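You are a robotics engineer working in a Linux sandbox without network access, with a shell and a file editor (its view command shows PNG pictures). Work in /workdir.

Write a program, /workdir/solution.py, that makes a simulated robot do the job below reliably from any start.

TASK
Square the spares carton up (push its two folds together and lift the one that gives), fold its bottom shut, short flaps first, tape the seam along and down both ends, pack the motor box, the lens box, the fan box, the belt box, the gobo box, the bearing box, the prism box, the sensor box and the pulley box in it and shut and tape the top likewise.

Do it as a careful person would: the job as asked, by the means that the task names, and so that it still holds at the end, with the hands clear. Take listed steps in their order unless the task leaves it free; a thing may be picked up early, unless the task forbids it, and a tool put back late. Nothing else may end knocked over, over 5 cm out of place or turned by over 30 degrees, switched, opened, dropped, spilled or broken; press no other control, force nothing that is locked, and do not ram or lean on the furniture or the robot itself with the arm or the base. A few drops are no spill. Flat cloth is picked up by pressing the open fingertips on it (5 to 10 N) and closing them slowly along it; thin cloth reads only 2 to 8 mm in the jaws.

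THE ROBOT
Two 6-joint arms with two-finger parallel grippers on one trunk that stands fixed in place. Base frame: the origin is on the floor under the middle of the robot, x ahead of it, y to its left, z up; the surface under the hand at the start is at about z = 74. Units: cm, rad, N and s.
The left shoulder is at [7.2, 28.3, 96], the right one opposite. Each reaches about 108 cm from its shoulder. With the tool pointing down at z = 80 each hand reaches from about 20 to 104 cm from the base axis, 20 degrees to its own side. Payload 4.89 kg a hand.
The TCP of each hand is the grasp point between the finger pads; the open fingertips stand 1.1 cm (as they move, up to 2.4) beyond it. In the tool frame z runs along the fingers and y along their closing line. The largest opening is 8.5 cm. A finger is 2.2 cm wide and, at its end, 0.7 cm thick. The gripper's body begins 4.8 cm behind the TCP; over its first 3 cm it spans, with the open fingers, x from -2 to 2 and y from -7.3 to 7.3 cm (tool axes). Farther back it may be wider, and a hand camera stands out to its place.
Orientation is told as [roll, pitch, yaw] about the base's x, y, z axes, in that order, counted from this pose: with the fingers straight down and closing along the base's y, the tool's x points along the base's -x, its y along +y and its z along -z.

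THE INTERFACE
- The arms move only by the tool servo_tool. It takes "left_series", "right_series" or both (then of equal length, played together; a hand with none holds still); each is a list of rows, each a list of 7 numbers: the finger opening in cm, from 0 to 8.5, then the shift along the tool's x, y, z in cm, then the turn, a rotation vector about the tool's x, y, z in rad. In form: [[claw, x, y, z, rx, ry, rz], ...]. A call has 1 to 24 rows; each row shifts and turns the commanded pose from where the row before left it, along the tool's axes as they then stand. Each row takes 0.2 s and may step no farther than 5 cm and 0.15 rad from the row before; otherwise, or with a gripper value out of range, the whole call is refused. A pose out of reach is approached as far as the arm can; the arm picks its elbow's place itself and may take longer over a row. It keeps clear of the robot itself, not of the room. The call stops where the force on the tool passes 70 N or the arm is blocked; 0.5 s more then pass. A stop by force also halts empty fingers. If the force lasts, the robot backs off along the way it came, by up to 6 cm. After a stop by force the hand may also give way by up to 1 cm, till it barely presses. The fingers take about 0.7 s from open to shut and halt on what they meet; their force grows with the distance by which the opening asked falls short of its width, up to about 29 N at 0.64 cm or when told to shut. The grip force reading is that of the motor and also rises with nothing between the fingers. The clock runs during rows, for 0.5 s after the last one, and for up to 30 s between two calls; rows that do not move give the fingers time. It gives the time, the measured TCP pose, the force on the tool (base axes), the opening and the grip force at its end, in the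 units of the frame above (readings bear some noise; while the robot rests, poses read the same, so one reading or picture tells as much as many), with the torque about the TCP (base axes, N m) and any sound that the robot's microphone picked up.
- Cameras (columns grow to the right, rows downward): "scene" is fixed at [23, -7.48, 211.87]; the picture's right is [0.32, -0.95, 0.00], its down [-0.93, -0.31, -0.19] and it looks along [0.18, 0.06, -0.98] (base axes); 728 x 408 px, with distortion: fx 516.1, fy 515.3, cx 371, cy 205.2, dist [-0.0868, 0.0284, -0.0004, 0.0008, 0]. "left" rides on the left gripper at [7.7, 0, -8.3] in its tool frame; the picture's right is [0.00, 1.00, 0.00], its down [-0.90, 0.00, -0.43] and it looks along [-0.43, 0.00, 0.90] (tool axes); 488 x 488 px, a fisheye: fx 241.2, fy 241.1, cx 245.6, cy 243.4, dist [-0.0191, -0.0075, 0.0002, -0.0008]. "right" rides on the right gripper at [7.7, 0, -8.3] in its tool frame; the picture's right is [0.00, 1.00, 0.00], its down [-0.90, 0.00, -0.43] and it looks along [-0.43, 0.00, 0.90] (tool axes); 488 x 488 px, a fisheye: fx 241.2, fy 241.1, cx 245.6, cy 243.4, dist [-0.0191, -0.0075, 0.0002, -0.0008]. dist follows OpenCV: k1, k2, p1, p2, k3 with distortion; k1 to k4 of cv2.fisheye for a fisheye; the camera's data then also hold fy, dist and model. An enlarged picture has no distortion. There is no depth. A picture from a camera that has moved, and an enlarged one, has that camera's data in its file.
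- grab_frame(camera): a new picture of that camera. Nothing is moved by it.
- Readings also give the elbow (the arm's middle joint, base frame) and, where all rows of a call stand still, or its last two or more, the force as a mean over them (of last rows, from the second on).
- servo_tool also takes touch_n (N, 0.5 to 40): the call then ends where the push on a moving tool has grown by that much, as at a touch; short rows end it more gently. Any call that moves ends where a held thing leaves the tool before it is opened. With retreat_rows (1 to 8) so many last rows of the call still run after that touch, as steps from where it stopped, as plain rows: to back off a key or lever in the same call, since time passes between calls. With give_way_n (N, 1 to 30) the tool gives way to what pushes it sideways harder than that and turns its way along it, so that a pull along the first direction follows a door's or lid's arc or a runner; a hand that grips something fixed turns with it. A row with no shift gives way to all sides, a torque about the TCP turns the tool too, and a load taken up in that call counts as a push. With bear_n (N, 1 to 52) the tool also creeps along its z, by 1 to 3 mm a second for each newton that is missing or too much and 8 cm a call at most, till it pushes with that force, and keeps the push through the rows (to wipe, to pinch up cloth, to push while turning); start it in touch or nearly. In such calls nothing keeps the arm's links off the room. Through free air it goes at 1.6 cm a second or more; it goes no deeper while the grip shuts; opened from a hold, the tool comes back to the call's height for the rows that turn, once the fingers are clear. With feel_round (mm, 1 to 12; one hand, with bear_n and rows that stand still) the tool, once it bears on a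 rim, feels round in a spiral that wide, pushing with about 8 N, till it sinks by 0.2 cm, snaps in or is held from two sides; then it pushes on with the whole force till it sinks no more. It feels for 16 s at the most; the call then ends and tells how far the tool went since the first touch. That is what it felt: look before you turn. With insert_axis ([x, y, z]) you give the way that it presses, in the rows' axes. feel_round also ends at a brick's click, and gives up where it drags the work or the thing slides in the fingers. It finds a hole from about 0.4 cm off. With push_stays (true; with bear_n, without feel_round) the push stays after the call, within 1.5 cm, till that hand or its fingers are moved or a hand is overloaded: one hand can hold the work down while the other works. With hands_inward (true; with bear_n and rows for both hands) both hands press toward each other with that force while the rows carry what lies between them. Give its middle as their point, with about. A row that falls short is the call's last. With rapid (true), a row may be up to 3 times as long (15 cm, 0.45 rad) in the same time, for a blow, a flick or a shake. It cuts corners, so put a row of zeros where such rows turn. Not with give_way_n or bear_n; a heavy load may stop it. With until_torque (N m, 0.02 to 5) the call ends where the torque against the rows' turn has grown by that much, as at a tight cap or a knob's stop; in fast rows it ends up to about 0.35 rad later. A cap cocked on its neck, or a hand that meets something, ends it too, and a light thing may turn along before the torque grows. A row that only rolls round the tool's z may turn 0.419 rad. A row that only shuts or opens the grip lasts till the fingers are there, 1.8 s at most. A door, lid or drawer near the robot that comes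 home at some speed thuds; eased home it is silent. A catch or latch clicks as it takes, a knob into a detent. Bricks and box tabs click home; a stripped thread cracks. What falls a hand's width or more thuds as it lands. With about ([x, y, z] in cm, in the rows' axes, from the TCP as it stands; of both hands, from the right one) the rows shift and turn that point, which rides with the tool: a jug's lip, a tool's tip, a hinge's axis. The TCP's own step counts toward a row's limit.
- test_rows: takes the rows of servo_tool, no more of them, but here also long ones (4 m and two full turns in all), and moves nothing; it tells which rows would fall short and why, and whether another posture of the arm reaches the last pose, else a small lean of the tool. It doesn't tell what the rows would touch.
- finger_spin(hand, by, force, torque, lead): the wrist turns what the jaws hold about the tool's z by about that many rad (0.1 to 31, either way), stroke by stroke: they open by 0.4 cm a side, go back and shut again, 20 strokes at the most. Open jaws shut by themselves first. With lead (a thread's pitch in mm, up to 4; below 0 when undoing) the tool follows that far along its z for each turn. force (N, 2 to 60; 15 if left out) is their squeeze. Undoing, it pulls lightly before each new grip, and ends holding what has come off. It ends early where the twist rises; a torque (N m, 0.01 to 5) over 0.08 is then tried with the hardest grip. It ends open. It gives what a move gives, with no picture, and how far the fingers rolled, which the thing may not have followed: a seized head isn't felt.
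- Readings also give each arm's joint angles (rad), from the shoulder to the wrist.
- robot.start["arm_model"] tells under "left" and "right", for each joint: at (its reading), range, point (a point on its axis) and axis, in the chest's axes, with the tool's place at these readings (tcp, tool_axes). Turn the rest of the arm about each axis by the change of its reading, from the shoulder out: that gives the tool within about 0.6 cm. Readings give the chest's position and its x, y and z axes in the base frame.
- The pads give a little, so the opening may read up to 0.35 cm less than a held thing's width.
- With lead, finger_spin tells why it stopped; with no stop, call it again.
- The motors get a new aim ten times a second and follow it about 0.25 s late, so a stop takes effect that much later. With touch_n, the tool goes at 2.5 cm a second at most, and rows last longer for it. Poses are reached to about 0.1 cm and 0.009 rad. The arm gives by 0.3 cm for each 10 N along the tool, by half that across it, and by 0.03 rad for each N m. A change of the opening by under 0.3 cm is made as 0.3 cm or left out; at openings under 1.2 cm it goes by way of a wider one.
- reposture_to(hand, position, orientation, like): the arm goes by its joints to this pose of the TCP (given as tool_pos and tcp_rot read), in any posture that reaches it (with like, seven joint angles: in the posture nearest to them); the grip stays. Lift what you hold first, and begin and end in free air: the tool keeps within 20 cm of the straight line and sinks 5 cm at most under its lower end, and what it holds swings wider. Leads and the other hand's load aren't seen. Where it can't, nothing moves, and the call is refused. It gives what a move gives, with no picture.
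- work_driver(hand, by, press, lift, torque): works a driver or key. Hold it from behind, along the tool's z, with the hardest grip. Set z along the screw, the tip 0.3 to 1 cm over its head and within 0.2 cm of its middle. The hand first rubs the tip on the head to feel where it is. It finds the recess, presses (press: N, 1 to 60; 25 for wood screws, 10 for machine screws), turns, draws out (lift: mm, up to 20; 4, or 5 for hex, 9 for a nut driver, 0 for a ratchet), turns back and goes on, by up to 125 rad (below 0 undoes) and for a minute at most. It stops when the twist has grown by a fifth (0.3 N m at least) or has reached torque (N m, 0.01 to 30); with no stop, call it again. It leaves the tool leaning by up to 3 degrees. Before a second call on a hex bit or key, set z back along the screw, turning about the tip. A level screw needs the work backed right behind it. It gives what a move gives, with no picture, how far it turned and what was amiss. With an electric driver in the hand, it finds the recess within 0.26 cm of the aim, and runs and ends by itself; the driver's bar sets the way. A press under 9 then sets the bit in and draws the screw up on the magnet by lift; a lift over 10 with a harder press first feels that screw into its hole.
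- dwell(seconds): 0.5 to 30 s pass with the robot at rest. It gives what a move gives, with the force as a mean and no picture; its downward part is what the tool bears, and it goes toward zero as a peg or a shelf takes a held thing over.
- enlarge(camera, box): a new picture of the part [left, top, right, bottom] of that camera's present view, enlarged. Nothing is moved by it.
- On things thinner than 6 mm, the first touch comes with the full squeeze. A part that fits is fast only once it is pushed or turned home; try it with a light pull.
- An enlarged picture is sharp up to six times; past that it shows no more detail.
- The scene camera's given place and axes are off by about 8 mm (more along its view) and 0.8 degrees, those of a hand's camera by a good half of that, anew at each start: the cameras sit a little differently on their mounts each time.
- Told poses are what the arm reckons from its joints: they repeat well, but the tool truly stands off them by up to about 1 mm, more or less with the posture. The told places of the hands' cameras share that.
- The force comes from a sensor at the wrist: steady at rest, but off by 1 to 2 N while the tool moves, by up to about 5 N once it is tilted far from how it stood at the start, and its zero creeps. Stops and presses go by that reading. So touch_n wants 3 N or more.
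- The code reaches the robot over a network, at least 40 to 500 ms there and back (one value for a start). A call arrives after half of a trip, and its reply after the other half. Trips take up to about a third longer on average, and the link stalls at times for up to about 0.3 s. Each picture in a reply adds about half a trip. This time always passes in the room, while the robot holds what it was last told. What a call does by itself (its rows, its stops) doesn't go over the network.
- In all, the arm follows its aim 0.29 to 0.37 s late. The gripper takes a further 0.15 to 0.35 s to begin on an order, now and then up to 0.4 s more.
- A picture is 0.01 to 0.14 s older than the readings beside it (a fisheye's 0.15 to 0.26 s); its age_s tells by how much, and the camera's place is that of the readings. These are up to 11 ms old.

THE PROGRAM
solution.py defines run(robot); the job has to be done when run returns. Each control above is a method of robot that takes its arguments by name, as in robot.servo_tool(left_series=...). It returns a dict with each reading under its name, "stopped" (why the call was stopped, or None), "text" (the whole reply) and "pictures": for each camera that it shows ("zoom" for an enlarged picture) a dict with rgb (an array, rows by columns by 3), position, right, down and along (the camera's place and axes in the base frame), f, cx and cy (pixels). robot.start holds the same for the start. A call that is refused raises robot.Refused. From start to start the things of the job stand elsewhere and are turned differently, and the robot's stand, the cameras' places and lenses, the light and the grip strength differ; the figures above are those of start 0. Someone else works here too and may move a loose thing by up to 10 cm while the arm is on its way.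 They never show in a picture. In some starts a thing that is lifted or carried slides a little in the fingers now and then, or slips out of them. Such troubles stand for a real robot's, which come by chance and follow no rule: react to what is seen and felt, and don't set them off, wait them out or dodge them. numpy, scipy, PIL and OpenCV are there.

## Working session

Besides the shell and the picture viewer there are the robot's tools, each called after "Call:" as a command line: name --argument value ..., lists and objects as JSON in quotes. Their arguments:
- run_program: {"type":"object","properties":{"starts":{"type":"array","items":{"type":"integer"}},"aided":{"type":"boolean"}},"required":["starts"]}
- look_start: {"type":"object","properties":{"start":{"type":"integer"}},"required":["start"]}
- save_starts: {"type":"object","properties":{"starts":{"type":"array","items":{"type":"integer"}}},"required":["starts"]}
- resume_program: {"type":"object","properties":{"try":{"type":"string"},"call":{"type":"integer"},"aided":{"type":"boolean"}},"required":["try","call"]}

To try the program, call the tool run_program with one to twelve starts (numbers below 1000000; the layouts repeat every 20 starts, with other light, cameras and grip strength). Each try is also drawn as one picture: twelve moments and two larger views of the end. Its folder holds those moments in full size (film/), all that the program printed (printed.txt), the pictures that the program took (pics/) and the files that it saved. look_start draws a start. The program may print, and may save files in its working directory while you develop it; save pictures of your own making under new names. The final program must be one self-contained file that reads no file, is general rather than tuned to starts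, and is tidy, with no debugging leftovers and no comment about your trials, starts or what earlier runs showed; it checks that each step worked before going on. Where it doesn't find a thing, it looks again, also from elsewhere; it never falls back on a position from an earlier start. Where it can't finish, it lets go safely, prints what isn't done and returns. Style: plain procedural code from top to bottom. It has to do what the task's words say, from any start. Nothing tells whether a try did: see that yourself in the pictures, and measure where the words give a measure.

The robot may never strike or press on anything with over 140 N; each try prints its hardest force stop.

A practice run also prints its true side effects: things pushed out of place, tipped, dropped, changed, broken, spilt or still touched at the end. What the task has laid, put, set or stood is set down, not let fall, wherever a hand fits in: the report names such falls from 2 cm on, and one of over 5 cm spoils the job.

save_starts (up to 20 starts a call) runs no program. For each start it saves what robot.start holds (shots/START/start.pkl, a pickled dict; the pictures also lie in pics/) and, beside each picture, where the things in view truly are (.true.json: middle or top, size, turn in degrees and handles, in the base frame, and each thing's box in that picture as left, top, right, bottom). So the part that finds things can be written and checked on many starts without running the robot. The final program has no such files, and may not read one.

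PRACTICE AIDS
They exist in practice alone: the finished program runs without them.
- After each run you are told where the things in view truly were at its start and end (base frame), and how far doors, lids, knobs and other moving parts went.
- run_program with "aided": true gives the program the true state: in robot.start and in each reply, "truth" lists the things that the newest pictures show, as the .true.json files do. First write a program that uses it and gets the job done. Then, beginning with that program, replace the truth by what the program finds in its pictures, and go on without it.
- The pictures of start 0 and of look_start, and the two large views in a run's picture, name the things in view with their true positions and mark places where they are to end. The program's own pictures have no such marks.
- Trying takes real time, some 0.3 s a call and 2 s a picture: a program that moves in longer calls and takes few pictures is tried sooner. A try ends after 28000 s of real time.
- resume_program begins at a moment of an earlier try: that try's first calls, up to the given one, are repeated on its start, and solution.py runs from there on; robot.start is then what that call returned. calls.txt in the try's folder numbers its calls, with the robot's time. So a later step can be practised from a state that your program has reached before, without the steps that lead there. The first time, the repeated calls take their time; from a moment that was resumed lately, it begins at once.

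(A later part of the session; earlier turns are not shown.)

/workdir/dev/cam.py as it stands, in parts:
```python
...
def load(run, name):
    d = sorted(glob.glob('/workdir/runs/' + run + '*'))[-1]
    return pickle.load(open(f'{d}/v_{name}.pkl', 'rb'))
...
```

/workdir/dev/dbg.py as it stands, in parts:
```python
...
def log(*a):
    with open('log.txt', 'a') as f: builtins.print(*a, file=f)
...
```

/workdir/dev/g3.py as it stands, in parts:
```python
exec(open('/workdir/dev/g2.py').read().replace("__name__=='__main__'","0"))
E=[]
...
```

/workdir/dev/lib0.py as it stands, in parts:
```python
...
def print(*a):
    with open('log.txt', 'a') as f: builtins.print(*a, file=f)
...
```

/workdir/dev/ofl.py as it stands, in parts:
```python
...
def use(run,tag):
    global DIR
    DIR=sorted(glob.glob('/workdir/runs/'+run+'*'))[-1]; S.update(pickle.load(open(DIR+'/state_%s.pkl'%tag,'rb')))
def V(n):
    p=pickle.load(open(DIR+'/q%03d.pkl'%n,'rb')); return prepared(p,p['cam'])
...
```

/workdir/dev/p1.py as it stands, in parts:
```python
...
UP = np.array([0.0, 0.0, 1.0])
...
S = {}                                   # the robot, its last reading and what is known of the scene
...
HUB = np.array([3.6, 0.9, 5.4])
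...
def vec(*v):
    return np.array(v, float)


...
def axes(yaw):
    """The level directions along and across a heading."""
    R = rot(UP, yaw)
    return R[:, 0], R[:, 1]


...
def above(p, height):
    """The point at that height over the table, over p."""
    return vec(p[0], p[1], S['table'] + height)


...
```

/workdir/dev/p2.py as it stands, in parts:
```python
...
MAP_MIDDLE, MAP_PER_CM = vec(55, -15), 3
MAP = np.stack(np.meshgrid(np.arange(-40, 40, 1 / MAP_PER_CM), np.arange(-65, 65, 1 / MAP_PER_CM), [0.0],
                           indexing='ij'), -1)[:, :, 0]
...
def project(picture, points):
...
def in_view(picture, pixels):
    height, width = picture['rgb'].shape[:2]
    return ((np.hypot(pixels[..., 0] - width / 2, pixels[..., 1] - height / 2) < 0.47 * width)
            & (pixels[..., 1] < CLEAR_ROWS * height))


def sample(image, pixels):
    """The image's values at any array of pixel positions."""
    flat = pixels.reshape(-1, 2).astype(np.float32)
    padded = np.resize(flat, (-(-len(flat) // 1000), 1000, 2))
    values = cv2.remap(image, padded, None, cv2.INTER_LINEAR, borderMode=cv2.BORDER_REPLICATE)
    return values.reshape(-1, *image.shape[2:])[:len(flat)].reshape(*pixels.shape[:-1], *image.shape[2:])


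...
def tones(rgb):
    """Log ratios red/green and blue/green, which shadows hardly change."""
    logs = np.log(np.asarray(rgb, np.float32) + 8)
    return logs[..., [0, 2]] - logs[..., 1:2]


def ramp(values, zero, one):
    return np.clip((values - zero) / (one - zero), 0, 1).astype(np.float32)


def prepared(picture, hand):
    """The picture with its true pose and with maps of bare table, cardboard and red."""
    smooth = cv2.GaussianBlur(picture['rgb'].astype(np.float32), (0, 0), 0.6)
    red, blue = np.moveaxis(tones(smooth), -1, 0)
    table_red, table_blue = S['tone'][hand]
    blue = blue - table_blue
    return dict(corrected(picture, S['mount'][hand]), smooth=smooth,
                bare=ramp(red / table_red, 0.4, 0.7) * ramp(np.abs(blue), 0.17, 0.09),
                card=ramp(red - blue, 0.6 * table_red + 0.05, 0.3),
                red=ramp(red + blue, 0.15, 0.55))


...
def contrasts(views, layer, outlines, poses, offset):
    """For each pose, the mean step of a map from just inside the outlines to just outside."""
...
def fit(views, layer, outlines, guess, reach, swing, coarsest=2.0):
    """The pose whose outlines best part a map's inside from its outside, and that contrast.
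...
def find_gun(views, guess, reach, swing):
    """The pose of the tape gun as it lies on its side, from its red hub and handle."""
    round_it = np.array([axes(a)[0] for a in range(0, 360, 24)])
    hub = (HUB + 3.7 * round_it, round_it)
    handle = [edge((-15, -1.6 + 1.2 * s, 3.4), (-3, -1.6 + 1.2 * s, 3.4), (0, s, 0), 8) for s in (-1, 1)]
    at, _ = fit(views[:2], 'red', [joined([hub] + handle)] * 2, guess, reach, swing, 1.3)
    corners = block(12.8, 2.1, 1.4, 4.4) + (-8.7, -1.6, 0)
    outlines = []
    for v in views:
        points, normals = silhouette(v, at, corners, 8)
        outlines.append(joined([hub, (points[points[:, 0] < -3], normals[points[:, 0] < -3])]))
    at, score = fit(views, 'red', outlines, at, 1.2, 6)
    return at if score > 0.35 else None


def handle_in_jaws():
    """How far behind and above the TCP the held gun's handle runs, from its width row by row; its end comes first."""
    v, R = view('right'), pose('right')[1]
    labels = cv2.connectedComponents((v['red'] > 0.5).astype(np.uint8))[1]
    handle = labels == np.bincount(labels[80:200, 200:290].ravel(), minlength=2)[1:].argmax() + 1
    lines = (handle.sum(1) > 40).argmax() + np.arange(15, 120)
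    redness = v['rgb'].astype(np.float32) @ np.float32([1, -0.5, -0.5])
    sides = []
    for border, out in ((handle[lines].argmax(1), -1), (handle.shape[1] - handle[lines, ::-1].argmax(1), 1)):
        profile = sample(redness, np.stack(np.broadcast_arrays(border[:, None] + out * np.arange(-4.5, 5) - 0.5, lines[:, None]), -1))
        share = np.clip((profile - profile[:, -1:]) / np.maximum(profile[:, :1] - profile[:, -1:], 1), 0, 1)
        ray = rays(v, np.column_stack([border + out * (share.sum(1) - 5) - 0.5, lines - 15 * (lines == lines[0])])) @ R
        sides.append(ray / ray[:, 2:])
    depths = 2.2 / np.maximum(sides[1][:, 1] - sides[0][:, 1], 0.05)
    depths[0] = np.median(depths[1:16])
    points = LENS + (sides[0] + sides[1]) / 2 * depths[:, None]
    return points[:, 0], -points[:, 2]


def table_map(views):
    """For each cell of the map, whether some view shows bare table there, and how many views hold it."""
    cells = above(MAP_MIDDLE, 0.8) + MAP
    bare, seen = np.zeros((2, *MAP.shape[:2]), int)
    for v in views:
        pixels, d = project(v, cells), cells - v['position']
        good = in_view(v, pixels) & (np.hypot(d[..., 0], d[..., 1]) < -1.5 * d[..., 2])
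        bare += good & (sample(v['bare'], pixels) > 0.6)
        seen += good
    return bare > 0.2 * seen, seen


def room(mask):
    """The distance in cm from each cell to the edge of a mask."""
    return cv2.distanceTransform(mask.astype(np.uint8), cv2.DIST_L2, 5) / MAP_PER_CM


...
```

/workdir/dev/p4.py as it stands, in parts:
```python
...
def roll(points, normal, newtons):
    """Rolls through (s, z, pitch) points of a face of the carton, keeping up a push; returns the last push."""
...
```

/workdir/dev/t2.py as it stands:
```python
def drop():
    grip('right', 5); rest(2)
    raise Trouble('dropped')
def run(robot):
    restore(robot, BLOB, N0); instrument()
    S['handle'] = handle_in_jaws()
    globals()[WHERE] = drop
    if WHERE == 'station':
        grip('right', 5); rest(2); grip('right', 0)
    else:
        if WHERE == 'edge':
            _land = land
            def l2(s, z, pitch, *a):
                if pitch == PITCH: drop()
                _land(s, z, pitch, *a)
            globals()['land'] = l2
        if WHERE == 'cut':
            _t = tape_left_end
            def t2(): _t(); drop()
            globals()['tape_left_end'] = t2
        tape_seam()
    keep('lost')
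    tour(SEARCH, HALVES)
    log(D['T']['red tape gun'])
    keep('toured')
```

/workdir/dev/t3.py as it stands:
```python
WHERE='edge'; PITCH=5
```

View /tmp/m.png

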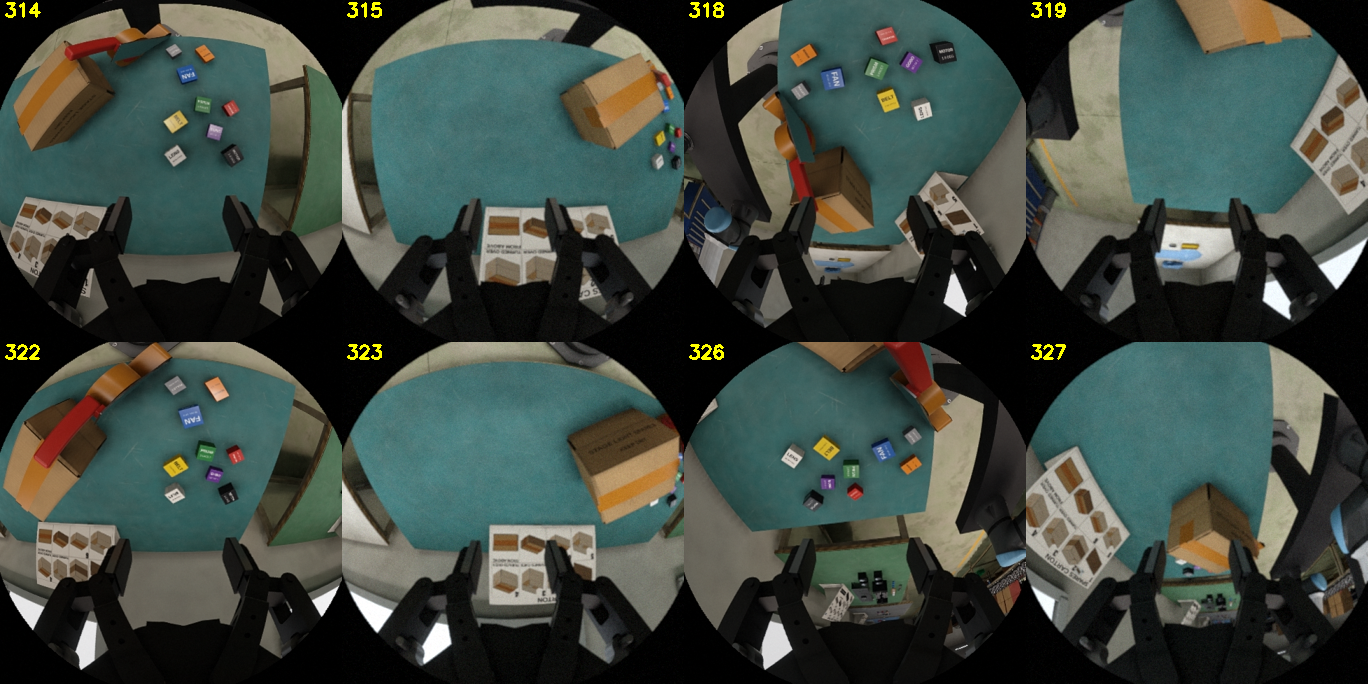

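```bash
cd /workdir/runs; for d in 06[0-9]_* 07[0-4]_*; do n=$(grep -c "== take_gun" $d/log.txt 2>/dev/null); s=$(grep -c "== survey" $d/log.txt 2>/dev/null); [ "$s" = 1 ] && echo -n "${d/_start/:}($n,$(grep "left hand): the held" $d/log.txt | awk '{for(i=1;i<=NF;i++) if($i=="R"){print $(i-1); break}}' | awk '$1<5.5' | wc -l)) "; done; echo; grep -H "right hand): the held" 06[0-9]_*/log.txt 07[0-4]_*/log.txt | sed 's/L \[.*R \[/R [/' | grep -v "8\.5[0-9]* stopped\|[56]\.[0-9]* stopped" | cut -c1-170; grep -H "left hand): the held" 06[0-9]_*/log.txt 07[0-4]_*/log.txt | awk '{for(i=1;i<=NF;i++) if($i=="R"){ if ($(i-1)<5.5) print; break}}' | sed 's/R \[.*stopped/stopped/' | cut -c1-150
```

```text
064:100(2,0) 064:102(2,0) 064:104(3,1) 064:106(2,0) 064:107(0,0) 064:108(2,3) 064:109(2,0) 064:110(0,0) 064:111(3,0) 064:112(2,0) 064:113(1,0) 064:114(2,0) 068:104(1,0) 068:107(1,0) 068:108(2,0) 068:110(1,0) 068:111(1,0) 068:113(1,0) 068:114(1,0) 068:115(1,0) 068:116(1,0) 068:117(1,0) 068:118(0,0) 068:119(1,0) 070:118(0,0) 072:118(1,0) 073:108(3,1) 073:118(2,0) 073:121(3,0) 073:122(2,0) 073:123(2,0) 073:124(2,0) 073:125(1,0) 073:126(2,3) 073:127(2,0) 073:129(2,0) 073:130(2,1) 073:132(2,0) 074:108(2,1) 
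073_start125/log.txt:#281 servo t502 R [ 60.6 -29.1 111.1] [ 3.3 -2.8 -1.8] 0.0 stopped in row 7 (right hand): the held thing left the tool; snap
074_start108/log.txt:#212 servo t385 R [ 66.9 -54.2  89.5] [-2.2 -0.7 -1.7] 0.0 stopped in row 23 (right hand): the held thing left the tool 
064_start104/log.txt:#579 servo t1222 L [54.4 35.9 93.2] [-0.2 -0.7 -1.3] 0.0 stopped in row 4 (left hand): the held thing left the tool;  
064_start108/log.txt:#43 servo t66 L [72.8 11.3 81. ] [-0.2  0.2 -0.6] 3.99 stopped in row 4 (left hand): the held thing left the tool;  
064_start108/log.txt:#464 servo t797 L [62.   4.1 96.5] [ 0.5  0.1 -0.6] 0.0 stopped in row 4 (left hand): the held thing left the tool;  thud
064_start108/log.txt:#524 servo t902 L [ 50.  -14.3  96.7] [ 0.  -0.5 -0.3] 0.0 stopped in row 8 (left hand): the held thing left the tool;  thud
073_start108/log.txt:#82 servo t134 L [49.4 20.  81.2] [ 0.3 -0.2 -0.7] 1.95 stopped in row 6 (left hand): the held thing left the tool;  
073_start126/log.txt:#69 servo t116 L [61.6 14.7 81.3] [ 0.1 -0.2 -0.4] 0.0 stopped in row 5 (left hand): the held thing left the tool;  
073_start126/log.txt:#420 servo t752 L [69.8 19.4 81.4] [-1.6  1.1 -0.4] 3.55 stopped in row 4 (left hand): the held thing left the tool;  
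073_start126/log.txt:#430 servo t768 L [68.6 19.9 81.6] [-0.5  0.9 -0.7] 1.39 stopped in row 1 (left hand): the held thing left the tool;  
073_start130/log.txt:#81 servo t136 L [41.1 -1.3 81.3] [-0.3 -0.4 -0.1] 3.55 stopped in row 4 (left hand): the held thing left the tool;  
074_start108/log.txt:#94 servo t157 L [78.3  0.5 81.3] [ 0.2  0.3 -1. ] 2.69 stopped in row 4 (left hand): the held thing left the tool;  
```

```bash
cd /workdir/dev && echo "WHERE='station'; PITCH=5" > t3.py; ./mk.sh p1.py p2.py p3.py p4.py p5.py dbg.py st.py t3.py t2.py
```

```text
(no output)
```

Call:
resume_program --try "073_start122" --call 245 --aided true

```text
start 122: the program ran to its end; ended at 496 s after 22 calls; force stops 0; side effects: none; picture: runs/077_start122/film.png
truly, at the start (base frame, cm): spares carton middle [52.3, -21.5, 74.2], turned -83.0 degrees; motor box middle [70.0, 3.0, 75.8], turned 0.0 degrees; spares carton inside top [48.1, -22.0, 81.8], turned -83.0 degrees; lens box middle [78.8, 9.7, 75.6], turned 93.0 degrees; fan box middle [46.1, 18.0, 75.2], turned -71.0 degrees; belt box middle [55.7, 12.4, 75.1], turned 49.0 degrees; gobo box middle [62.3, 25.5, 75.0], turned 76.0 degrees; bearing box middle [80.1, -0.8, 75.4], turned -131.0 degrees; prism box middle [54.9, 22.0, 75.5], turned 81.0 degrees; sensor box middle [41.7, -2.6, 75.0], turned -108.0 degrees; pulley box middle [51.1, 0.7, 75.3], turned -124.0 degrees; spares carton back top flap middle [62.7, -35.4, 75.1], turned to 0.0 degrees (shut 90.0, open 0.0); spares carton back wall middle [54.1, -36.4, 75.1], turned to 178.0 degrees (shut 90.0, open 0.0); spares carton front top flap middle [60.9, -20.5, 74.2], turned to 0.0 degrees (shut 90.0, open 0.0); spares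 carton left top flap middle [60.1, -17.0, 74.8], turned to 0.0 degrees (shut 90.0, open 0.0); spares carton left wall middle [51.9, -18.0, 74.8], turned to 2.0 degrees (shut 90.0, open 0.0)
truly, at the end (base frame, cm): spares carton middle [44.2, -19.4, 86.4], turned -56.0 degrees; motor box middle [68.7, 30.9, 75.8], turned 35.0 degrees; spares carton inside top [50.5, -15.1, 90.6], turned -56.0 degrees; lens box middle [68.7, 14.6, 75.6], turned 125.0 degrees; fan box middle [46.1, 18.0, 75.2], turned -71.0 degrees; belt box middle [59.6, 14.8, 75.1], turned 35.0 degrees; gobo box middle [62.3, 25.5, 75.0], turned 76.0 degrees; bearing box middle [55.4, 30.1, 75.4], turned -146.0 degrees; prism box middle [54.9, 22.0, 75.5], turned 81.0 degrees; sensor box middle [39.1, 23.2, 75.0], turned -55.0 degrees; pulley box middle [38.8, 14.5, 75.3], turned -55.0 degrees; spares carton left bottom flap middle [46.4, -9.3, 90.9], turned to 88.7 degrees (shut 90.0, open 0.0); spares carton back bottom flap middle [54.7, -12.9, 93.5], turned to 52.7 degrees (shut 90.0, open 0.0); spares carton left wall middle [44.4, -6.1, 86.4], turned to 87.7 degrees (shut 90.0, open 0.0); spares carton back wall middle [57.2, -11.2, 86.4], turned to 92.3 degrees (shut 90.0, open 0.0); spares carton front bottom flap middle [46.7, -17.7, 93.5], turned to 52.6 degrees (shut 90.0, open 0.0)
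truly, parts that move: spares carton back top flap turns from 90 (shut) to 0 (open) degrees: 0 at the start, 0 to 0 on the way, 0 at the end; spares carton back wall turns from 90 (shut) to 0 (open) degrees: 178 at the start, 92.3 to 178 on the way, 92.3 at the end; spares carton front top flap turns from 90 (shut) to 0 (open) degrees: 0 at the start, 0 to 0 on the way, 0 at the end; spares carton left top flap turns from 90 (shut) to 0 (open) degrees: 0 at the start, 0 to 0 on the way, 0 at the end; spares carton left wall turns from 90 (shut) to 0 (open) degrees: 2 at the start, 2 to 87.7 on the way, 87.7 at the end; spares carton left bottom flap turns from 90 (shut) to 0 (open) degrees: 90 at the start, 88.7 to 90 on the way, 88.7 at the end; spares carton front bottom flap turns from 90 (shut) to 0 (open) degrees: 90.3 at the start, 52.6 to 90.3 on the way, 52.6 at the end; spares carton back bottom flap turns from 90 (shut) to 0 (open) degrees: 90.3 at the start, 52.7 to 90.3 on the way, 52.7 at the end
```

```bash
cd /workdir/dev && echo "WHERE='edge'; PITCH=70" > t3.py; ./mk.sh p1.py p2.py p3.py p4.py p5.py dbg.py st.py t3.py t2.py
```

```text
(no output)
```

Call:
resume_program --try "073_start122" --call 245 --aided true

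```text
start 122: the program ran to its end; ended at 527 s after 46 calls; force stops 0; side effects: none; picture: runs/078_start122/film.png
truly, at the start (base frame, cm): spares carton middle [52.3, -21.5, 74.2], turned -83.0 degrees; motor box middle [70.0, 3.0, 75.8], turned 0.0 degrees; spares carton inside top [48.1, -22.0, 81.8], turned -83.0 degrees; lens box middle [78.8, 9.7, 75.6], turned 93.0 degrees; fan box middle [46.1, 18.0, 75.2], turned -71.0 degrees; belt box middle [55.7, 12.4, 75.1], turned 49.0 degrees; gobo box middle [62.3, 25.5, 75.0], turned 76.0 degrees; bearing box middle [80.1, -0.8, 75.4], turned -131.0 degrees; prism box middle [54.9, 22.0, 75.5], turned 81.0 degrees; sensor box middle [41.7, -2.6, 75.0], turned -108.0 degrees; pulley box middle [51.1, 0.7, 75.3], turned -124.0 degrees; spares carton back top flap middle [62.7, -35.4, 75.1], turned to 0.0 degrees (shut 90.0, open 0.0); spares carton back wall middle [54.1, -36.4, 75.1], turned to 178.0 degrees (shut 90.0, open 0.0); spares carton front top flap middle [60.9, -20.5, 74.2], turned to 0.0 degrees (shut 90.0, open 0.0); spares carton left top flap middle [60.1, -17.0, 74.8], turned to 0.0 degrees (shut 90.0, open 0.0); spares carton left wall middle [51.9, -18.0, 74.8], turned to 2.0 degrees (shut 90.0, open 0.0)
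truly, at the end (base frame, cm): spares carton middle [44.3, -19.4, 86.4], turned -55.0 degrees; motor box middle [68.7, 30.9, 75.8], turned 35.0 degrees; spares carton inside top [50.6, -15.0, 90.6], turned -55.0 degrees; lens box middle [68.7, 14.6, 75.6], turned 125.0 degrees; fan box middle [46.1, 18.0, 75.2], turned -71.0 degrees; belt box middle [59.6, 14.8, 75.1], turned 35.0 degrees; gobo box middle [62.3, 25.5, 75.0], turned 76.0 degrees; bearing box middle [55.4, 30.1, 75.4], turned -146.0 degrees; prism box middle [54.9, 22.0, 75.5], turned 81.0 degrees; sensor box middle [39.1, 23.2, 75.0], turned -55.0 degrees; pulley box middle [38.8, 14.5, 75.3], turned -55.0 degrees; spares carton left bottom flap middle [46.5, -9.3, 90.8], turned to 90.0 degrees (shut 90.0, open 0.0); spares carton left wall middle [44.5, -6.1, 86.4], turned to 87.4 degrees (shut 90.0, open 0.0); spares carton back bottom flap middle [54.1, -13.4, 91.2], turned to 90.3 degrees (shut 90.0, open 0.0); spares carton back wall middle [57.3, -11.2, 86.4], turned to 92.6 degrees (shut 90.0, open 0.0); spares carton front bottom flap middle [47.4, -17.2, 91.2], turned to 90.3 degrees (shut 90.0, open 0.0)
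truly, parts that move: spares carton back top flap turns from 90 (shut) to 0 (open) degrees: 0 at the start, 0 to 0 on the way, 0 at the end; spares carton back wall turns from 90 (shut) to 0 (open) degrees: 178 at the start, 92.6 to 178 on the way, 92.6 at the end; spares carton front top flap turns from 90 (shut) to 0 (open) degrees: 0 at the start, 0 to 0 on the way, 0 at the end; spares carton left top flap turns from 90 (shut) to 0 (open) degrees: 0 at the start, 0 to 0 on the way, 0 at the end; spares carton left wall turns from 90 (shut) to 0 (open) degrees: 2 at the start, 2 to 87.4 on the way, 87.4 at the end; spares carton left bottom flap turns from 90 (shut) to 0 (open) degrees: 90 at the start, 90 to 90 on the way, 90 at the end; spares carton front bottom flap turns from 90 (shut) to 0 (open) degrees: 90.3 at the start, 90.3 to 90.3 on the way, 90.3 at the end; spares carton back bottom flap turns from 90 (shut) to 0 (open) degrees: 90.3 at the start, 90.3 to 90.3 on the way, 90.3 at the end
The taping was broken off because dropped.
```

```bash
cd /workdir/dev && echo "WHERE='cut'; PITCH=70" > t3.py; ./mk.sh p1.py p2.py p3.py p4.py p5.py dbg.py st.py t3.py t2.py
```

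```text
(no output)
```

Call:
resume_program --try "073_start122" --call 245 --aided true

```text
start 122: the program ran to its end; ended at 610 s after 106 calls; force stops 0; side effects: none; picture: runs/079_start122/film.png
truly, at the start (base frame, cm): spares carton middle [52.3, -21.5, 74.2], turned -83.0 degrees; motor box middle [70.0, 3.0, 75.8], turned 0.0 degrees; spares carton inside top [48.1, -22.0, 81.8], turned -83.0 degrees; lens box middle [78.8, 9.7, 75.6], turned 93.0 degrees; fan box middle [46.1, 18.0, 75.2], turned -71.0 degrees; belt box middle [55.7, 12.4, 75.1], turned 49.0 degrees; gobo box middle [62.3, 25.5, 75.0], turned 76.0 degrees; bearing box middle [80.1, -0.8, 75.4], turned -131.0 degrees; prism box middle [54.9, 22.0, 75.5], turned 81.0 degrees; sensor box middle [41.7, -2.6, 75.0], turned -108.0 degrees; pulley box middle [51.1, 0.7, 75.3], turned -124.0 degrees; spares carton back top flap middle [62.7, -35.4, 75.1], turned to 0.0 degrees (shut 90.0, open 0.0); spares carton back wall middle [54.1, -36.4, 75.1], turned to 178.0 degrees (shut 90.0, open 0.0); spares carton front top flap middle [60.9, -20.5, 74.2], turned to 0.0 degrees (shut 90.0, open 0.0); spares carton left top flap middle [60.1, -17.0, 74.8], turned to 0.0 degrees (shut 90.0, open 0.0); spares carton left wall middle [51.9, -18.0, 74.8], turned to 2.0 degrees (shut 90.0, open 0.0)
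truly, at the end (base frame, cm): spares carton middle [44.2, -19.5, 86.4], turned -55.0 degrees; motor box middle [68.7, 30.9, 75.8], turned 35.0 degrees; spares carton inside top [50.6, -15.1, 90.6], turned -55.0 degrees; lens box middle [68.7, 14.6, 75.6], turned 125.0 degrees; fan box middle [46.1, 18.0, 75.2], turned -71.0 degrees; belt box middle [59.6, 14.8, 75.1], turned 35.0 degrees; gobo box middle [62.3, 25.5, 75.0], turned 76.0 degrees; bearing box middle [55.4, 30.1, 75.4], turned -146.0 degrees; prism box middle [54.9, 22.0, 75.5], turned 81.0 degrees; sensor box middle [39.1, 23.2, 75.0], turned -55.0 degrees; pulley box middle [38.8, 14.5, 75.3], turned -55.0 degrees; spares carton left bottom flap middle [46.4, -9.4, 90.8], turned to 90.0 degrees (shut 90.0, open 0.0); spares carton left wall middle [44.4, -6.2, 86.4], turned to 87.4 degrees (shut 90.0, open 0.0); spares carton back bottom flap middle [54.1, -13.5, 91.2], turned to 90.3 degrees (shut 90.0, open 0.0); spares carton back wall middle [57.3, -11.3, 86.4], turned to 92.6 degrees (shut 90.0, open 0.0); spares carton front bottom flap middle [47.4, -17.3, 91.2], turned to 90.3 degrees (shut 90.0, open 0.0)
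truly, parts that move: spares carton back top flap turns from 90 (shut) to 0 (open) degrees: 0 at the start, 0 to 0 on the way, 0 at the end; spares carton back wall turns from 90 (shut) to 0 (open) degrees: 178 at the start, 92.6 to 178 on the way, 92.6 at the end; spares carton front top flap turns from 90 (shut) to 0 (open) degrees: 0 at the start, 0 to 0 on the way, 0 at the end; spares carton left top flap turns from 90 (shut) to 0 (open) degrees: 0 at the start, 0 to 0 on the way, 0 at the end; spares carton left wall turns from 90 (shut) to 0 (open) degrees: 2 at the start, 2 to 87.4 on the way, 87.4 at the end; spares carton left bottom flap turns from 90 (shut) to 0 (open) degrees: 90 at the start, 90 to 90 on the way, 90 at the end; spares carton front bottom flap turns from 90 (shut) to 0 (open) degrees: 90.3 at the start, 90.3 to 90.3 on the way, 90.3 at the end; spares carton back bottom flap turns from 90 (shut) to 0 (open) degrees: 90.3 at the start, 90.3 to 90.3 on the way, 90.3 at the end
The taping was broken off because dropped.
```

```bash
cd /workdir/dev && python3 - <<'EOF'
import glob,pickle,cv2,numpy as np
rows=[]
for run in ('077','078','079'):
    d=glob.glob('/workdir/runs/%s_*'%run)[0]
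    print([l[:200] for l in open(d+'/log.txt') if l.startswith("{'name")])
    fs=sorted(glob.glob(d+'/q*.pkl'))[-8:]
    rows.append(np.hstack([cv2.resize(pickle.load(open(f,'rb'))['rgb'][...,::-1],None,fx=.6,fy=.6,interpolation=cv2.INTER_AREA) for f in (fs[0],fs[1],fs[3],fs[5],fs[7])]))
cv2.imwrite('/tmp/m.png',np.vstack(rows))
EOF
```

```text
["{'name': 'red tape gun', 'centre': [68.0, -58.1, 78.9], 'size': [30.7, 12.5, 5.8], 'yaw': 170.0, 'tilt': 90, 'foot_top_z': [67.6, 90.3], 'handles': [[77.2, -59.7, 77.2]]}\n"]
["{'name': 'red tape gun', 'centre': [57.7, -25.9, 97.2], 'size': [30.7, 12.5, 5.8], 'yaw': 126.0, 'tilt': 90, 'foot_top_z': [88.8, 105.5], 'handles': [[63.3, -33.5, 97.6]]}\n"]
["{'name': 'red tape gun', 'centre': [36.5, 6.9, 80.9], 'size': [30.7, 12.5, 5.8], 'yaw': 124.0, 'tilt': 90, 'foot_top_z': [72.4, 89.4], 'handles': [[41.5, -0.5, 84.1]]}\n"]
```

View /tmp/m.png

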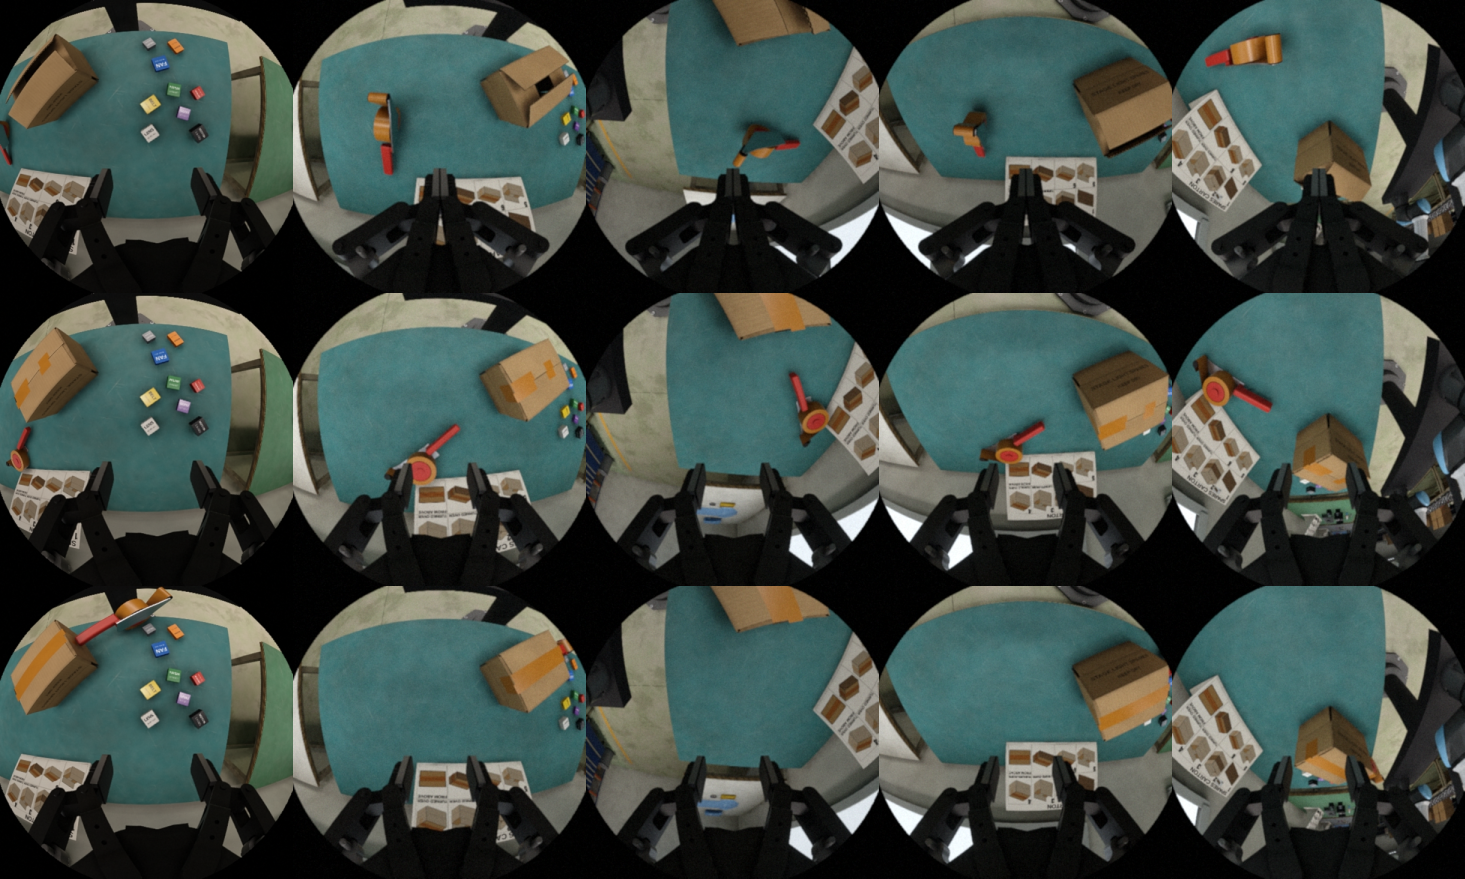

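```bash
cd /workdir/dev && cat ofl.py && cat > g4.py <<'EOF'
exec(open('ofl.py').read())
import time
def shown(views, layer, points):
    """For each point, the share of the views holding it that show the layer's colour there."""
    hits, seen = 0, 0
    for v in views:
        pixels = project(v, points)
        good = in_view(v, pixels)
        hits, seen = hits + good * sample(v[layer], pixels), seen + good
    return hits / np.maximum(seen, 3)

def find_fallen_gun(views):
    cells = (above(MAP_MIDDLE, 0) + MAP[::3, ::3, None] + np.arange(1, 25)[:, None] * UP).reshape(-1, 3)
    red = cells[shown(views, 'red', cells) > 0.65]
    print('red cells', len(red))
    if len(red) < 20:
        return None
    handle = np.array([(x, y, z) for x in np.linspace(-6.2, 6.2, 7) for y in (-0.8, 0.8) for z in (-1.2, 1.2)])
    reel = np.array([(12.8, 2.45, z) + 4.9 * axes(a)[0] for a in range(0, 360, 30) for z in (-2, 2)])
    def frames(poses):
        return Rotation.from_euler('ZYX', poses[:, 3:], degrees=True).as_matrix()
    def scores(poses):
        a, b = (poses[:, None, :3] + part @ frames(poses).transpose(0, 2, 1) for part in (handle, reel))
        return shown(views, 'red', a).mean(1) + (shown(views, 'orange', b) * (b[..., 2] > S['table'] - 1)).mean(1)
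    rng = np.random.default_rng(0)
    a, b = rng.choice(red, (2, 4000))
    d = (b - a)[np.linalg.norm(b - a, axis=1) > 7]; m = ((a + b) / 2)[np.linalg.norm(b - a, axis=1) > 7]
    start = np.column_stack([m, np.degrees(np.arctan2(d[:, 1], d[:, 0])), np.degrees(np.arctan2(-d[:, 2], np.hypot(d[:, 0], d[:, 1])))])
    fits = []
    for rolled in (0, 90, 180, -90):
        poses = np.column_stack([start, np.full(len(start), rolled)])
        for spread in np.geomspace(1.5, 0.1, 8):
            values = scores(poses)
            best = poses[np.argsort(-values)[:10]]
            poses = np.repeat(best, 40, axis=0) + rng.normal(size=(400, 6)) * spread * (1, 1, 1, 6, 6, 0)
        fits.append((values.max(), best[0]))
        print('   ', values.max().round(2), best[0].round(1))
    return max(fits, key=lambda f: f[0])
def views_of(run):
    d=glob.glob('/workdir/runs/%s_*'%run)[0]
    use(d.split('/')[-1],'toured')
    vs=[]
    for f in sorted(glob.glob(d+'/q*.pkl'))[-8:]:
        v=V(int(f[-7:-4])); v['orange']=ramp(tones(v['smooth'])@np.float32((1,-1)),0.8,1.1); vs.append(v)
    return d,vs
if __name__=='__main__':
  for run in sys.argv[1:]:
    d,vs=views_of(run); t=time.time()
    print(run,find_fallen_gun(vs),time.time()-t)
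    g=[eval(l) for l in open(d+'/log.txt') if l.startswith("{'name")][0]; c,h=vec(*g['centre']),vec(*g['handles'][0]); print('  true',h,(c-h).round(1))
EOF
python3 g4.py 076 077 078 079
```

```text
import pickle,glob,numpy as np,sys,base64,zlib,builtins
for f in ('p1.py','p2.py','p3.py','p4.py','p5.py'): exec(open('/workdir/dev/'+f).read())
np.set_printoptions(precision=2,suppress=True,linewidth=170)
log=print
def use(run,tag):
    global DIR
    DIR=sorted(glob.glob('/workdir/runs/'+run+'*'))[-1]; S.update(pickle.load(open(DIR+'/state_%s.pkl'%tag,'rb')))
def V(n):
    p=pickle.load(open(DIR+'/q%03d.pkl'%n,'rb')); return prepared(p,p['cam'])
def draw(v,outlines,layer=None,sc=2,crop=(60,0,430,300)):
    im=v['rgb'][...,::-1].copy() if layer is None else cv2.cvtColor((v[layer]*255).astype(np.uint8),cv2.COLOR_GRAY2BGR)
    im=cv2.resize(im,None,fx=sc,fy=sc,interpolation=cv2.INTER_CUBIC)
    for pts,col in outlines:
        for x,y in project(v,pts): cv2.circle(im,(int((x+.5)*sc),int((y+.5)*sc)),2,col,-1)
    l,t,r,b=[c*sc for c in crop]; return im[t:b,l:r]
red cells 546
    1.3 [ 42.4  -1.6  90.5 143.1  56.9   0. ]
    1.33 [ 42.4  -2.1  90.  138.6  72.8  90. ]
    1.32 [ 42.1  -1.5  89.8 171.   62.8 180. ]
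    1.45 [ 42.2  -2.2  90.2 132.3  50.8 -90. ]
076 (np.float64(1.450681485342128), array([ 42.15,  -2.24,  90.23, 132.32,  50.77, -90.  ])) 0.6827068328857422
  true [42.4 -2.6 90.8] [-3.1  3.8 -8.1]
red cells 258
    0.98 [ 77.2 -59.8  77.1 163.9 -27.6   0. ]
    1.08 [ 76.1 -59.6  77.5 164.6 -26.8  90. ]
    1.01 [ 76.5 -59.3  78.3 167.  -34.4 180. ]
    1.16 [ 77.6 -60.   76.5 166.5 -27.9 -90. ]
077 (np.float64(1.1610967108536334), array([ 77.56, -60.04,  76.54, 166.5 , -27.91, -90.  ])) 0.6740760803222656
  true [ 77.2 -59.7  77.2] [-9.2  1.6  1.7]
red cells 481
    1.55 [ 72.4 -40.8  76.8 -47.    2.4   0. ]
    1.33 [ 72.2 -40.5  76.7 -41.2   5.7  90. ]
    1.28 [ 73.3 -41.3  77.6 -28.7   6.5 180. ]
    1.28 [ 87.9 -49.5  75.2 165.  -36.8 -90. ]
078 (np.float64(1.5458972144458027), array([ 72.42, -40.8 ,  76.8 , -47.03,   2.35,   0.  ])) 0.7274277210235596
  true [ 63.3 -33.5  97.6] [-5.6  7.6 -0.4]
red cells 461
    1.27 [ 41.   -0.1  83.5 130.4  18.2   0. ]
    1.43 [ 41.2   0.3  84.  126.3  15.6  90. ]
    1.29 [ 41.1  -0.   83.7 -53.  -12.3 180. ]
    1.48 [ 41.3  -0.2  83.9 125.4   9.8 -90. ]
079 (np.float64(1.4803270804503608), array([ 41.26,  -0.17,  83.85, 125.37,   9.82, -90.  ])) 0.5682873725891113
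  true [41.5 -0.5 84.1] [-5.   7.4 -3.2]
```

```bash
cd /workdir/dev && python3 - <<'EOF'
s=open('g4.py').read()
s=s.replace("""    def frames(poses):""","""    roller = np.array([(22.85, -3.45, z) for z in np.linspace(-2, 2, 5)])
    def frames(poses):""")
s=s.replace("""        a, b = (poses[:, None, :3] + part @ frames(poses).transpose(0, 2, 1) for part in (handle, reel))
        return shown(views, 'red', a).mean(1) + (shown(views, 'orange', b) * (b[..., 2] > S['table'] - 1)).mean(1)""",
"""        a, b, c = (poses[:, None, :3] + part @ frames(poses).transpose(0, 2, 1) for part in (handle, reel, roller))
        return shown(views, 'red', a).mean(1) + sum(w * (shown(views, 'orange', b) * (b[..., 2] > S['table'] - 0.5)).mean(1) for b, w in ((b, 1), (c, 0.5)))""")
s=s.replace("0.8,1.1)","*TH)").replace("import time","import time,os\nTH=eval(os.environ['TH'])")
open('g4.py','w').write(s)
EOF
TH=0.5,0.8 python3 g4.py 076 077 078 079 | grep -v "true\|red cells\|^0"; python3 - <<'EOF'
import os; os.chdir('/workdir/dev'); os.environ['TH']='0.5,0.8'
__name__='x'
exec(open('g4.py').read())
ims=[]
for run,k in (('076',4),('077',1),('077',3),('078',3),('079',0)):
    d,vs=views_of(run); v=vs[k]; t=tones(v['smooth'])@np.float32((1,-1))
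    ims.append(np.vstack([v['rgb'][:300,60:430,::-1],cv2.applyColorMap(np.clip(t[:300,60:430]*128,0,255).astype(np.uint8),cv2.COLORMAP_JET)]))
cv2.imwrite('/tmp/m.png',cv2.resize(np.hstack(ims),None,fx=.8,fy=.8))
EOF
```

```text
    1.65 [  42.4   -1.2   90.8 -102.9   43.7    0. ]
    1.57 [ 41.3   0.2  92.5 -60.4  37.9  90. ]
    1.71 [ 42.   -0.7  93.4 -66.7  47.5 180. ]
    2.01 [ 42.2  -2.2  90.3 131.4  49.3 -90. ]
    1.38 [ 76.6 -59.4  78.1 177.  -31.1   0. ]
    1.57 [ 76.2 -59.6  78.  170.2 -36.5  90. ]
    1.43 [ 76.7 -59.3  77.9 165.8 -31.1 180. ]
    1.86 [ 76.5 -59.5  77.5 169.9 -22.6 -90. ]
    2.22 [ 72.2 -40.7  77.  -47.    2.3   0. ]
    1.9 [ 72.5 -40.5  76.3 -48.3  -2.   90. ]
    1.84 [ 72.5 -40.   77.  -27.5   0.8 180. ]
    1.63 [ 88.  -49.9  74.3 163.8 -36.7 -90. ]
    1.97 [ 41.   -0.2  83.4 -51.  -21.3   0. ]
    1.98 [ 41.2  -0.3  83.3 -56.8 -27.8  90. ]
    1.92 [ 41.1   0.2  83.6 -61.7 -15.7 180. ]
    2.07 [ 41.1   0.1  83.8 -57.8 -10.5 -90. ]
```

View /tmp/m.png

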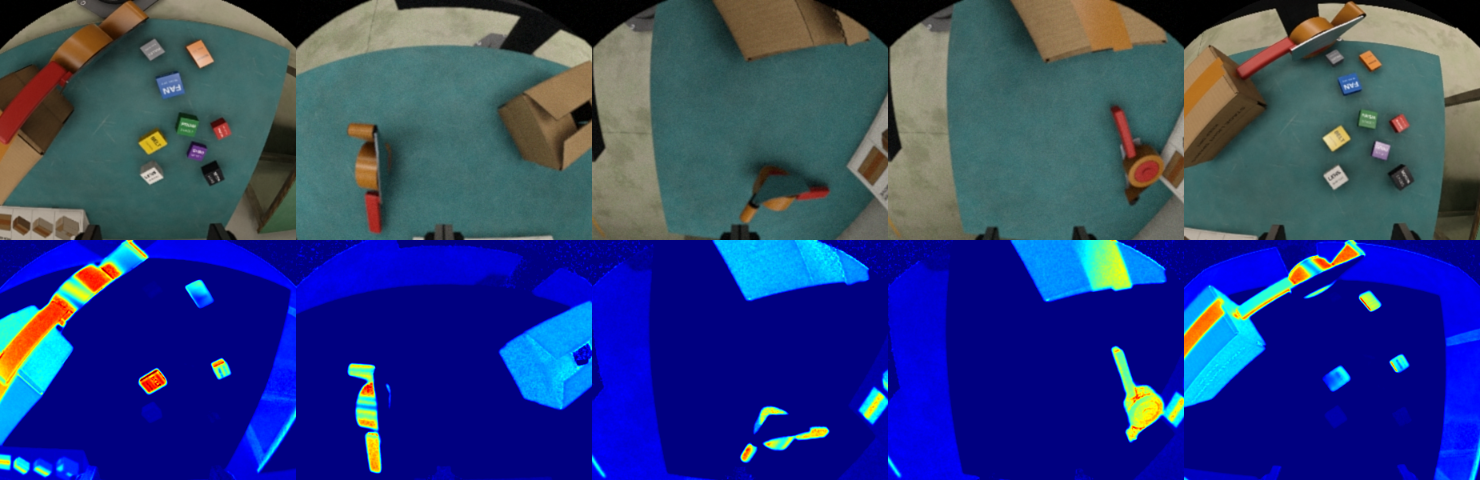

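```bash
cd /workdir/dev && cp p2.py p3.py p4.py /tmp/ && python3 - <<'EOF'
s=open('p2.py').read()
s=s.replace('''with maps of bare table, cardboard and red."""''','''with maps of bare table, cardboard, orange and red."""''')
s=s.replace('''                red=ramp(red + blue, 0.15, 0.55))''','''                orange=ramp(red - blue, 0.7, 1.0), red=ramp(red + blue, 0.15, 0.55))''')
s=s.replace('''    at, score = fit(views, 'red', outlines, at, 1.2, 6)
    return at if score > 0.35 else None
''','''    at, score = fit(views, 'red', outlines, at, 1.2, 6)
    return at if min(score, contrasts(views, 'red', [hub] * len(views), at[None], 0.7)[0]) > 0.35 else None


def shown(views, layer, points):
    """For each point, the share of the views with no cardboard in the way that show a colour there."""
    hits, count = 0, 0
    for v in views:
        pixels = project(v, points)
        clear = in_view(v, pixels) * np.maximum(1 - sample(v['card'], pixels), sample(v['orange'], pixels))
        hits, count = hits + clear * sample(v[layer], pixels), count + clear
    return hits / np.maximum(count, 3) * (points[..., 2] > S['table'] - 0.5)


def find_fallen_gun(views):
    """However the gun has fallen: its handle's middle, and its heading, pitch and roll."""
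    cells = (above(MAP_MIDDLE, 0) + MAP[::3, ::3, None] + np.arange(1, 25)[:, None] * UP).reshape(-1, 3)
    red = cells[shown(views, 'red', cells) > 0.65]
    if len(red) < 50:
        return None
    parts = (('red', 1, [(x, y, z) for x in np.linspace(-6.2, 6.2, 7) for y in (-0.8, 0.8) for z in (-1.2, 1.2)]),
             ('orange', 1, [(12.8, 2.45, z) + 4.9 * axes(a)[0] for a in range(0, 360, 30) for z in (-2, 2)]),
             ('orange', 0.5, [(22.85, -3.45, z) for z in range(-2, 3)]))
    chance = np.random.default_rng(0)
    a, b = chance.choice(red, (2, 3000))
    x, y, z = (b - a).T
    fits = []
    for rolled in (0, 90, 180, -90):
        poses = np.column_stack([(a + b) / 2, *np.degrees([np.arctan2(y, x), np.arctan2(-z, np.hypot(x, y))]), 0 * x + rolled])
        for spread in np.geomspace(1.5, 0.1, 10):
            frames = Rotation.from_euler('ZYX', poses[:, 3:], degrees=True).inv().as_matrix()
            scores = sum(weight * shown(views, layer, poses[:, None, :3] + points @ frames).mean(1) for layer, weight, points in parts)
            best = poses[np.argsort(-scores)[:12]]
            poses = np.repeat(best, 40, axis=0) + chance.normal(size=(480, 6)) * spread * (1, 1, 1, 6, 6, 0)
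        fits.append((scores.max(), best[0]))
        print('   ', scores.max().round(2), best[0].round(1))
    score, best = max(fits, key=lambda f: f[0])
    return (best[:3], *best[3:]) if score > 1.0 else None
''')
open('p2.py','w').write(s)
EOF
cat > g4.py <<'EOF'
exec(open('ofl.py').read())
import time
def views_of(run):
    d=glob.glob('/workdir/runs/%s_*'%run)[0]
    use(d.split('/')[-1],'toured')
    return d,[V(int(f[-7:-4])) for f in sorted(glob.glob(d+'/q*.pkl'))[-8:]]
for run in sys.argv[1:]:
    d,vs=views_of(run); t=time.time()
    r=find_fallen_gun(vs); print(run,time.time()-t)
    g=[eval(l) for l in open(d+'/log.txt') if l.startswith("{'name")][0]; c,h=vec(*g['centre']),vec(*g['handles'][0]); print('  true',h,(c-h).round(1))
EOF
python3 g4.py 076 077 078 079
cat > g5.py <<'EOF'
exec(open('ofl.py').read())
import re
# hub contrast in the ordinary looks
for d in sorted(glob.glob('/workdir/runs/073_*')):
    use(d.split('/')[-1],'survey1'); out=[]
    for n,p in re.findall(r'look_at_gun\(\) #(\d+) -> \[(.*)\]',open(d+'/log.txt').read()):
        fs=[int(f[-7:-4]) for f in sorted(glob.glob(d+'/q*.pkl'))]; fs=[f for f in fs if f<=int(n)][-2:]
        at=vec(*map(float,p.split())); vs=[V(f) for f in fs]
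        round_it = np.array([axes(a)[0] for a in range(0, 360, 24)]); hub = (HUB + 3.7 * round_it, round_it)
        out.append(round(contrasts(vs,'red',[hub]*2,at[None],0.7)[0],2))
    vs=[V(int(f[-7:-4])) for f in sorted(glob.glob(d+'/q*.pkl'))[:14]][1::2]
    print(d[-3:],out,round(contrasts(vs,'red',[hub]*7,S['gun'][None],0.7)[0],2))
EOF
python3 g5.py
```

```text
    1.61 [ 42.4  -1.2  90.6 -99.5  37.    0. ]
    1.76 [ 42.7  -5.3  85.3 -52.5  -9.9  90. ]
    1.66 [ 43.2  -4.5  88.1 -56.9   5.2 180. ]
    1.95 [ 42.1  -2.7  89.8 128.3  44.9 -90. ]
076 1.0457770824432373
  true [42.4 -2.6 90.8] [-3.1  3.8 -8.1]
    1.28 [ 77.  -59.4  77.7 177.6 -30.8   0. ]
    1.52 [ 76.1 -59.5  78.1 170.2 -36.2  90. ]
    1.37 [ 76.8 -59.4  77.8 166.7 -31.3 180. ]
    1.68 [ 75.9 -59.4  77.7 170.6 -21.  -90. ]
077 0.9913492202758789
  true [ 77.2 -59.7  77.2] [-9.2  1.6  1.7]
    2.33 [ 72.6 -40.9  76.5 -46.5   2.2   0. ]
    1.96 [ 72.3 -40.7  76.3 -46.7  -1.6  90. ]
    1.77 [ 72.5 -40.9  77.6 -24.6   5.2 180. ]
    1.58 [ 71.8 -40.2  77.8 -46.6  14.1 -90. ]
078 0.9984035491943359
  true [ 63.3 -33.5  97.6] [-5.6  7.6 -0.4]
    1.71 [ 41.   -0.   83.5 -52.  -15.6   0. ]
    1.81 [ 41.1  -0.4  83.3 -58.5 -22.8  90. ]
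    1.67 [ 40.9  -0.6  82.6 -60.8 -14.7 180. ]
    1.93 [ 41.1  -0.2  83.6 -58.9  -5.  -90. ]
079 0.9831407070159912
  true [41.5 -0.5 84.1] [-5.   7.4 -3.2]
108 [np.float64(1.0), np.float64(1.0), np.float64(1.0)] 1.0
118 [np.float64(1.0), np.float64(1.0)] 1.0
121 [np.float64(1.0), np.float64(1.0), np.float64(1.0)] 1.0
122 [np.float64(1.0), np.float64(1.0)] 1.0
123 [np.float64(1.0), np.float64(1.0)] 1.0
124 [np.float64(1.0), np.float64(1.0)] 1.0
125 [np.float64(1.0)] 1.0
126 [np.float64(1.0), np.float64(1.0)] 0.99
127 [np.float64(1.0), np.float64(1.0)] 1.0
129 [np.float64(1.0), np.float64(1.0)] 1.0
130 [np.float64(1.0), np.float64(1.0)] 0.97
132 [np.float64(1.0), np.float64(1.0)] 1.0
```

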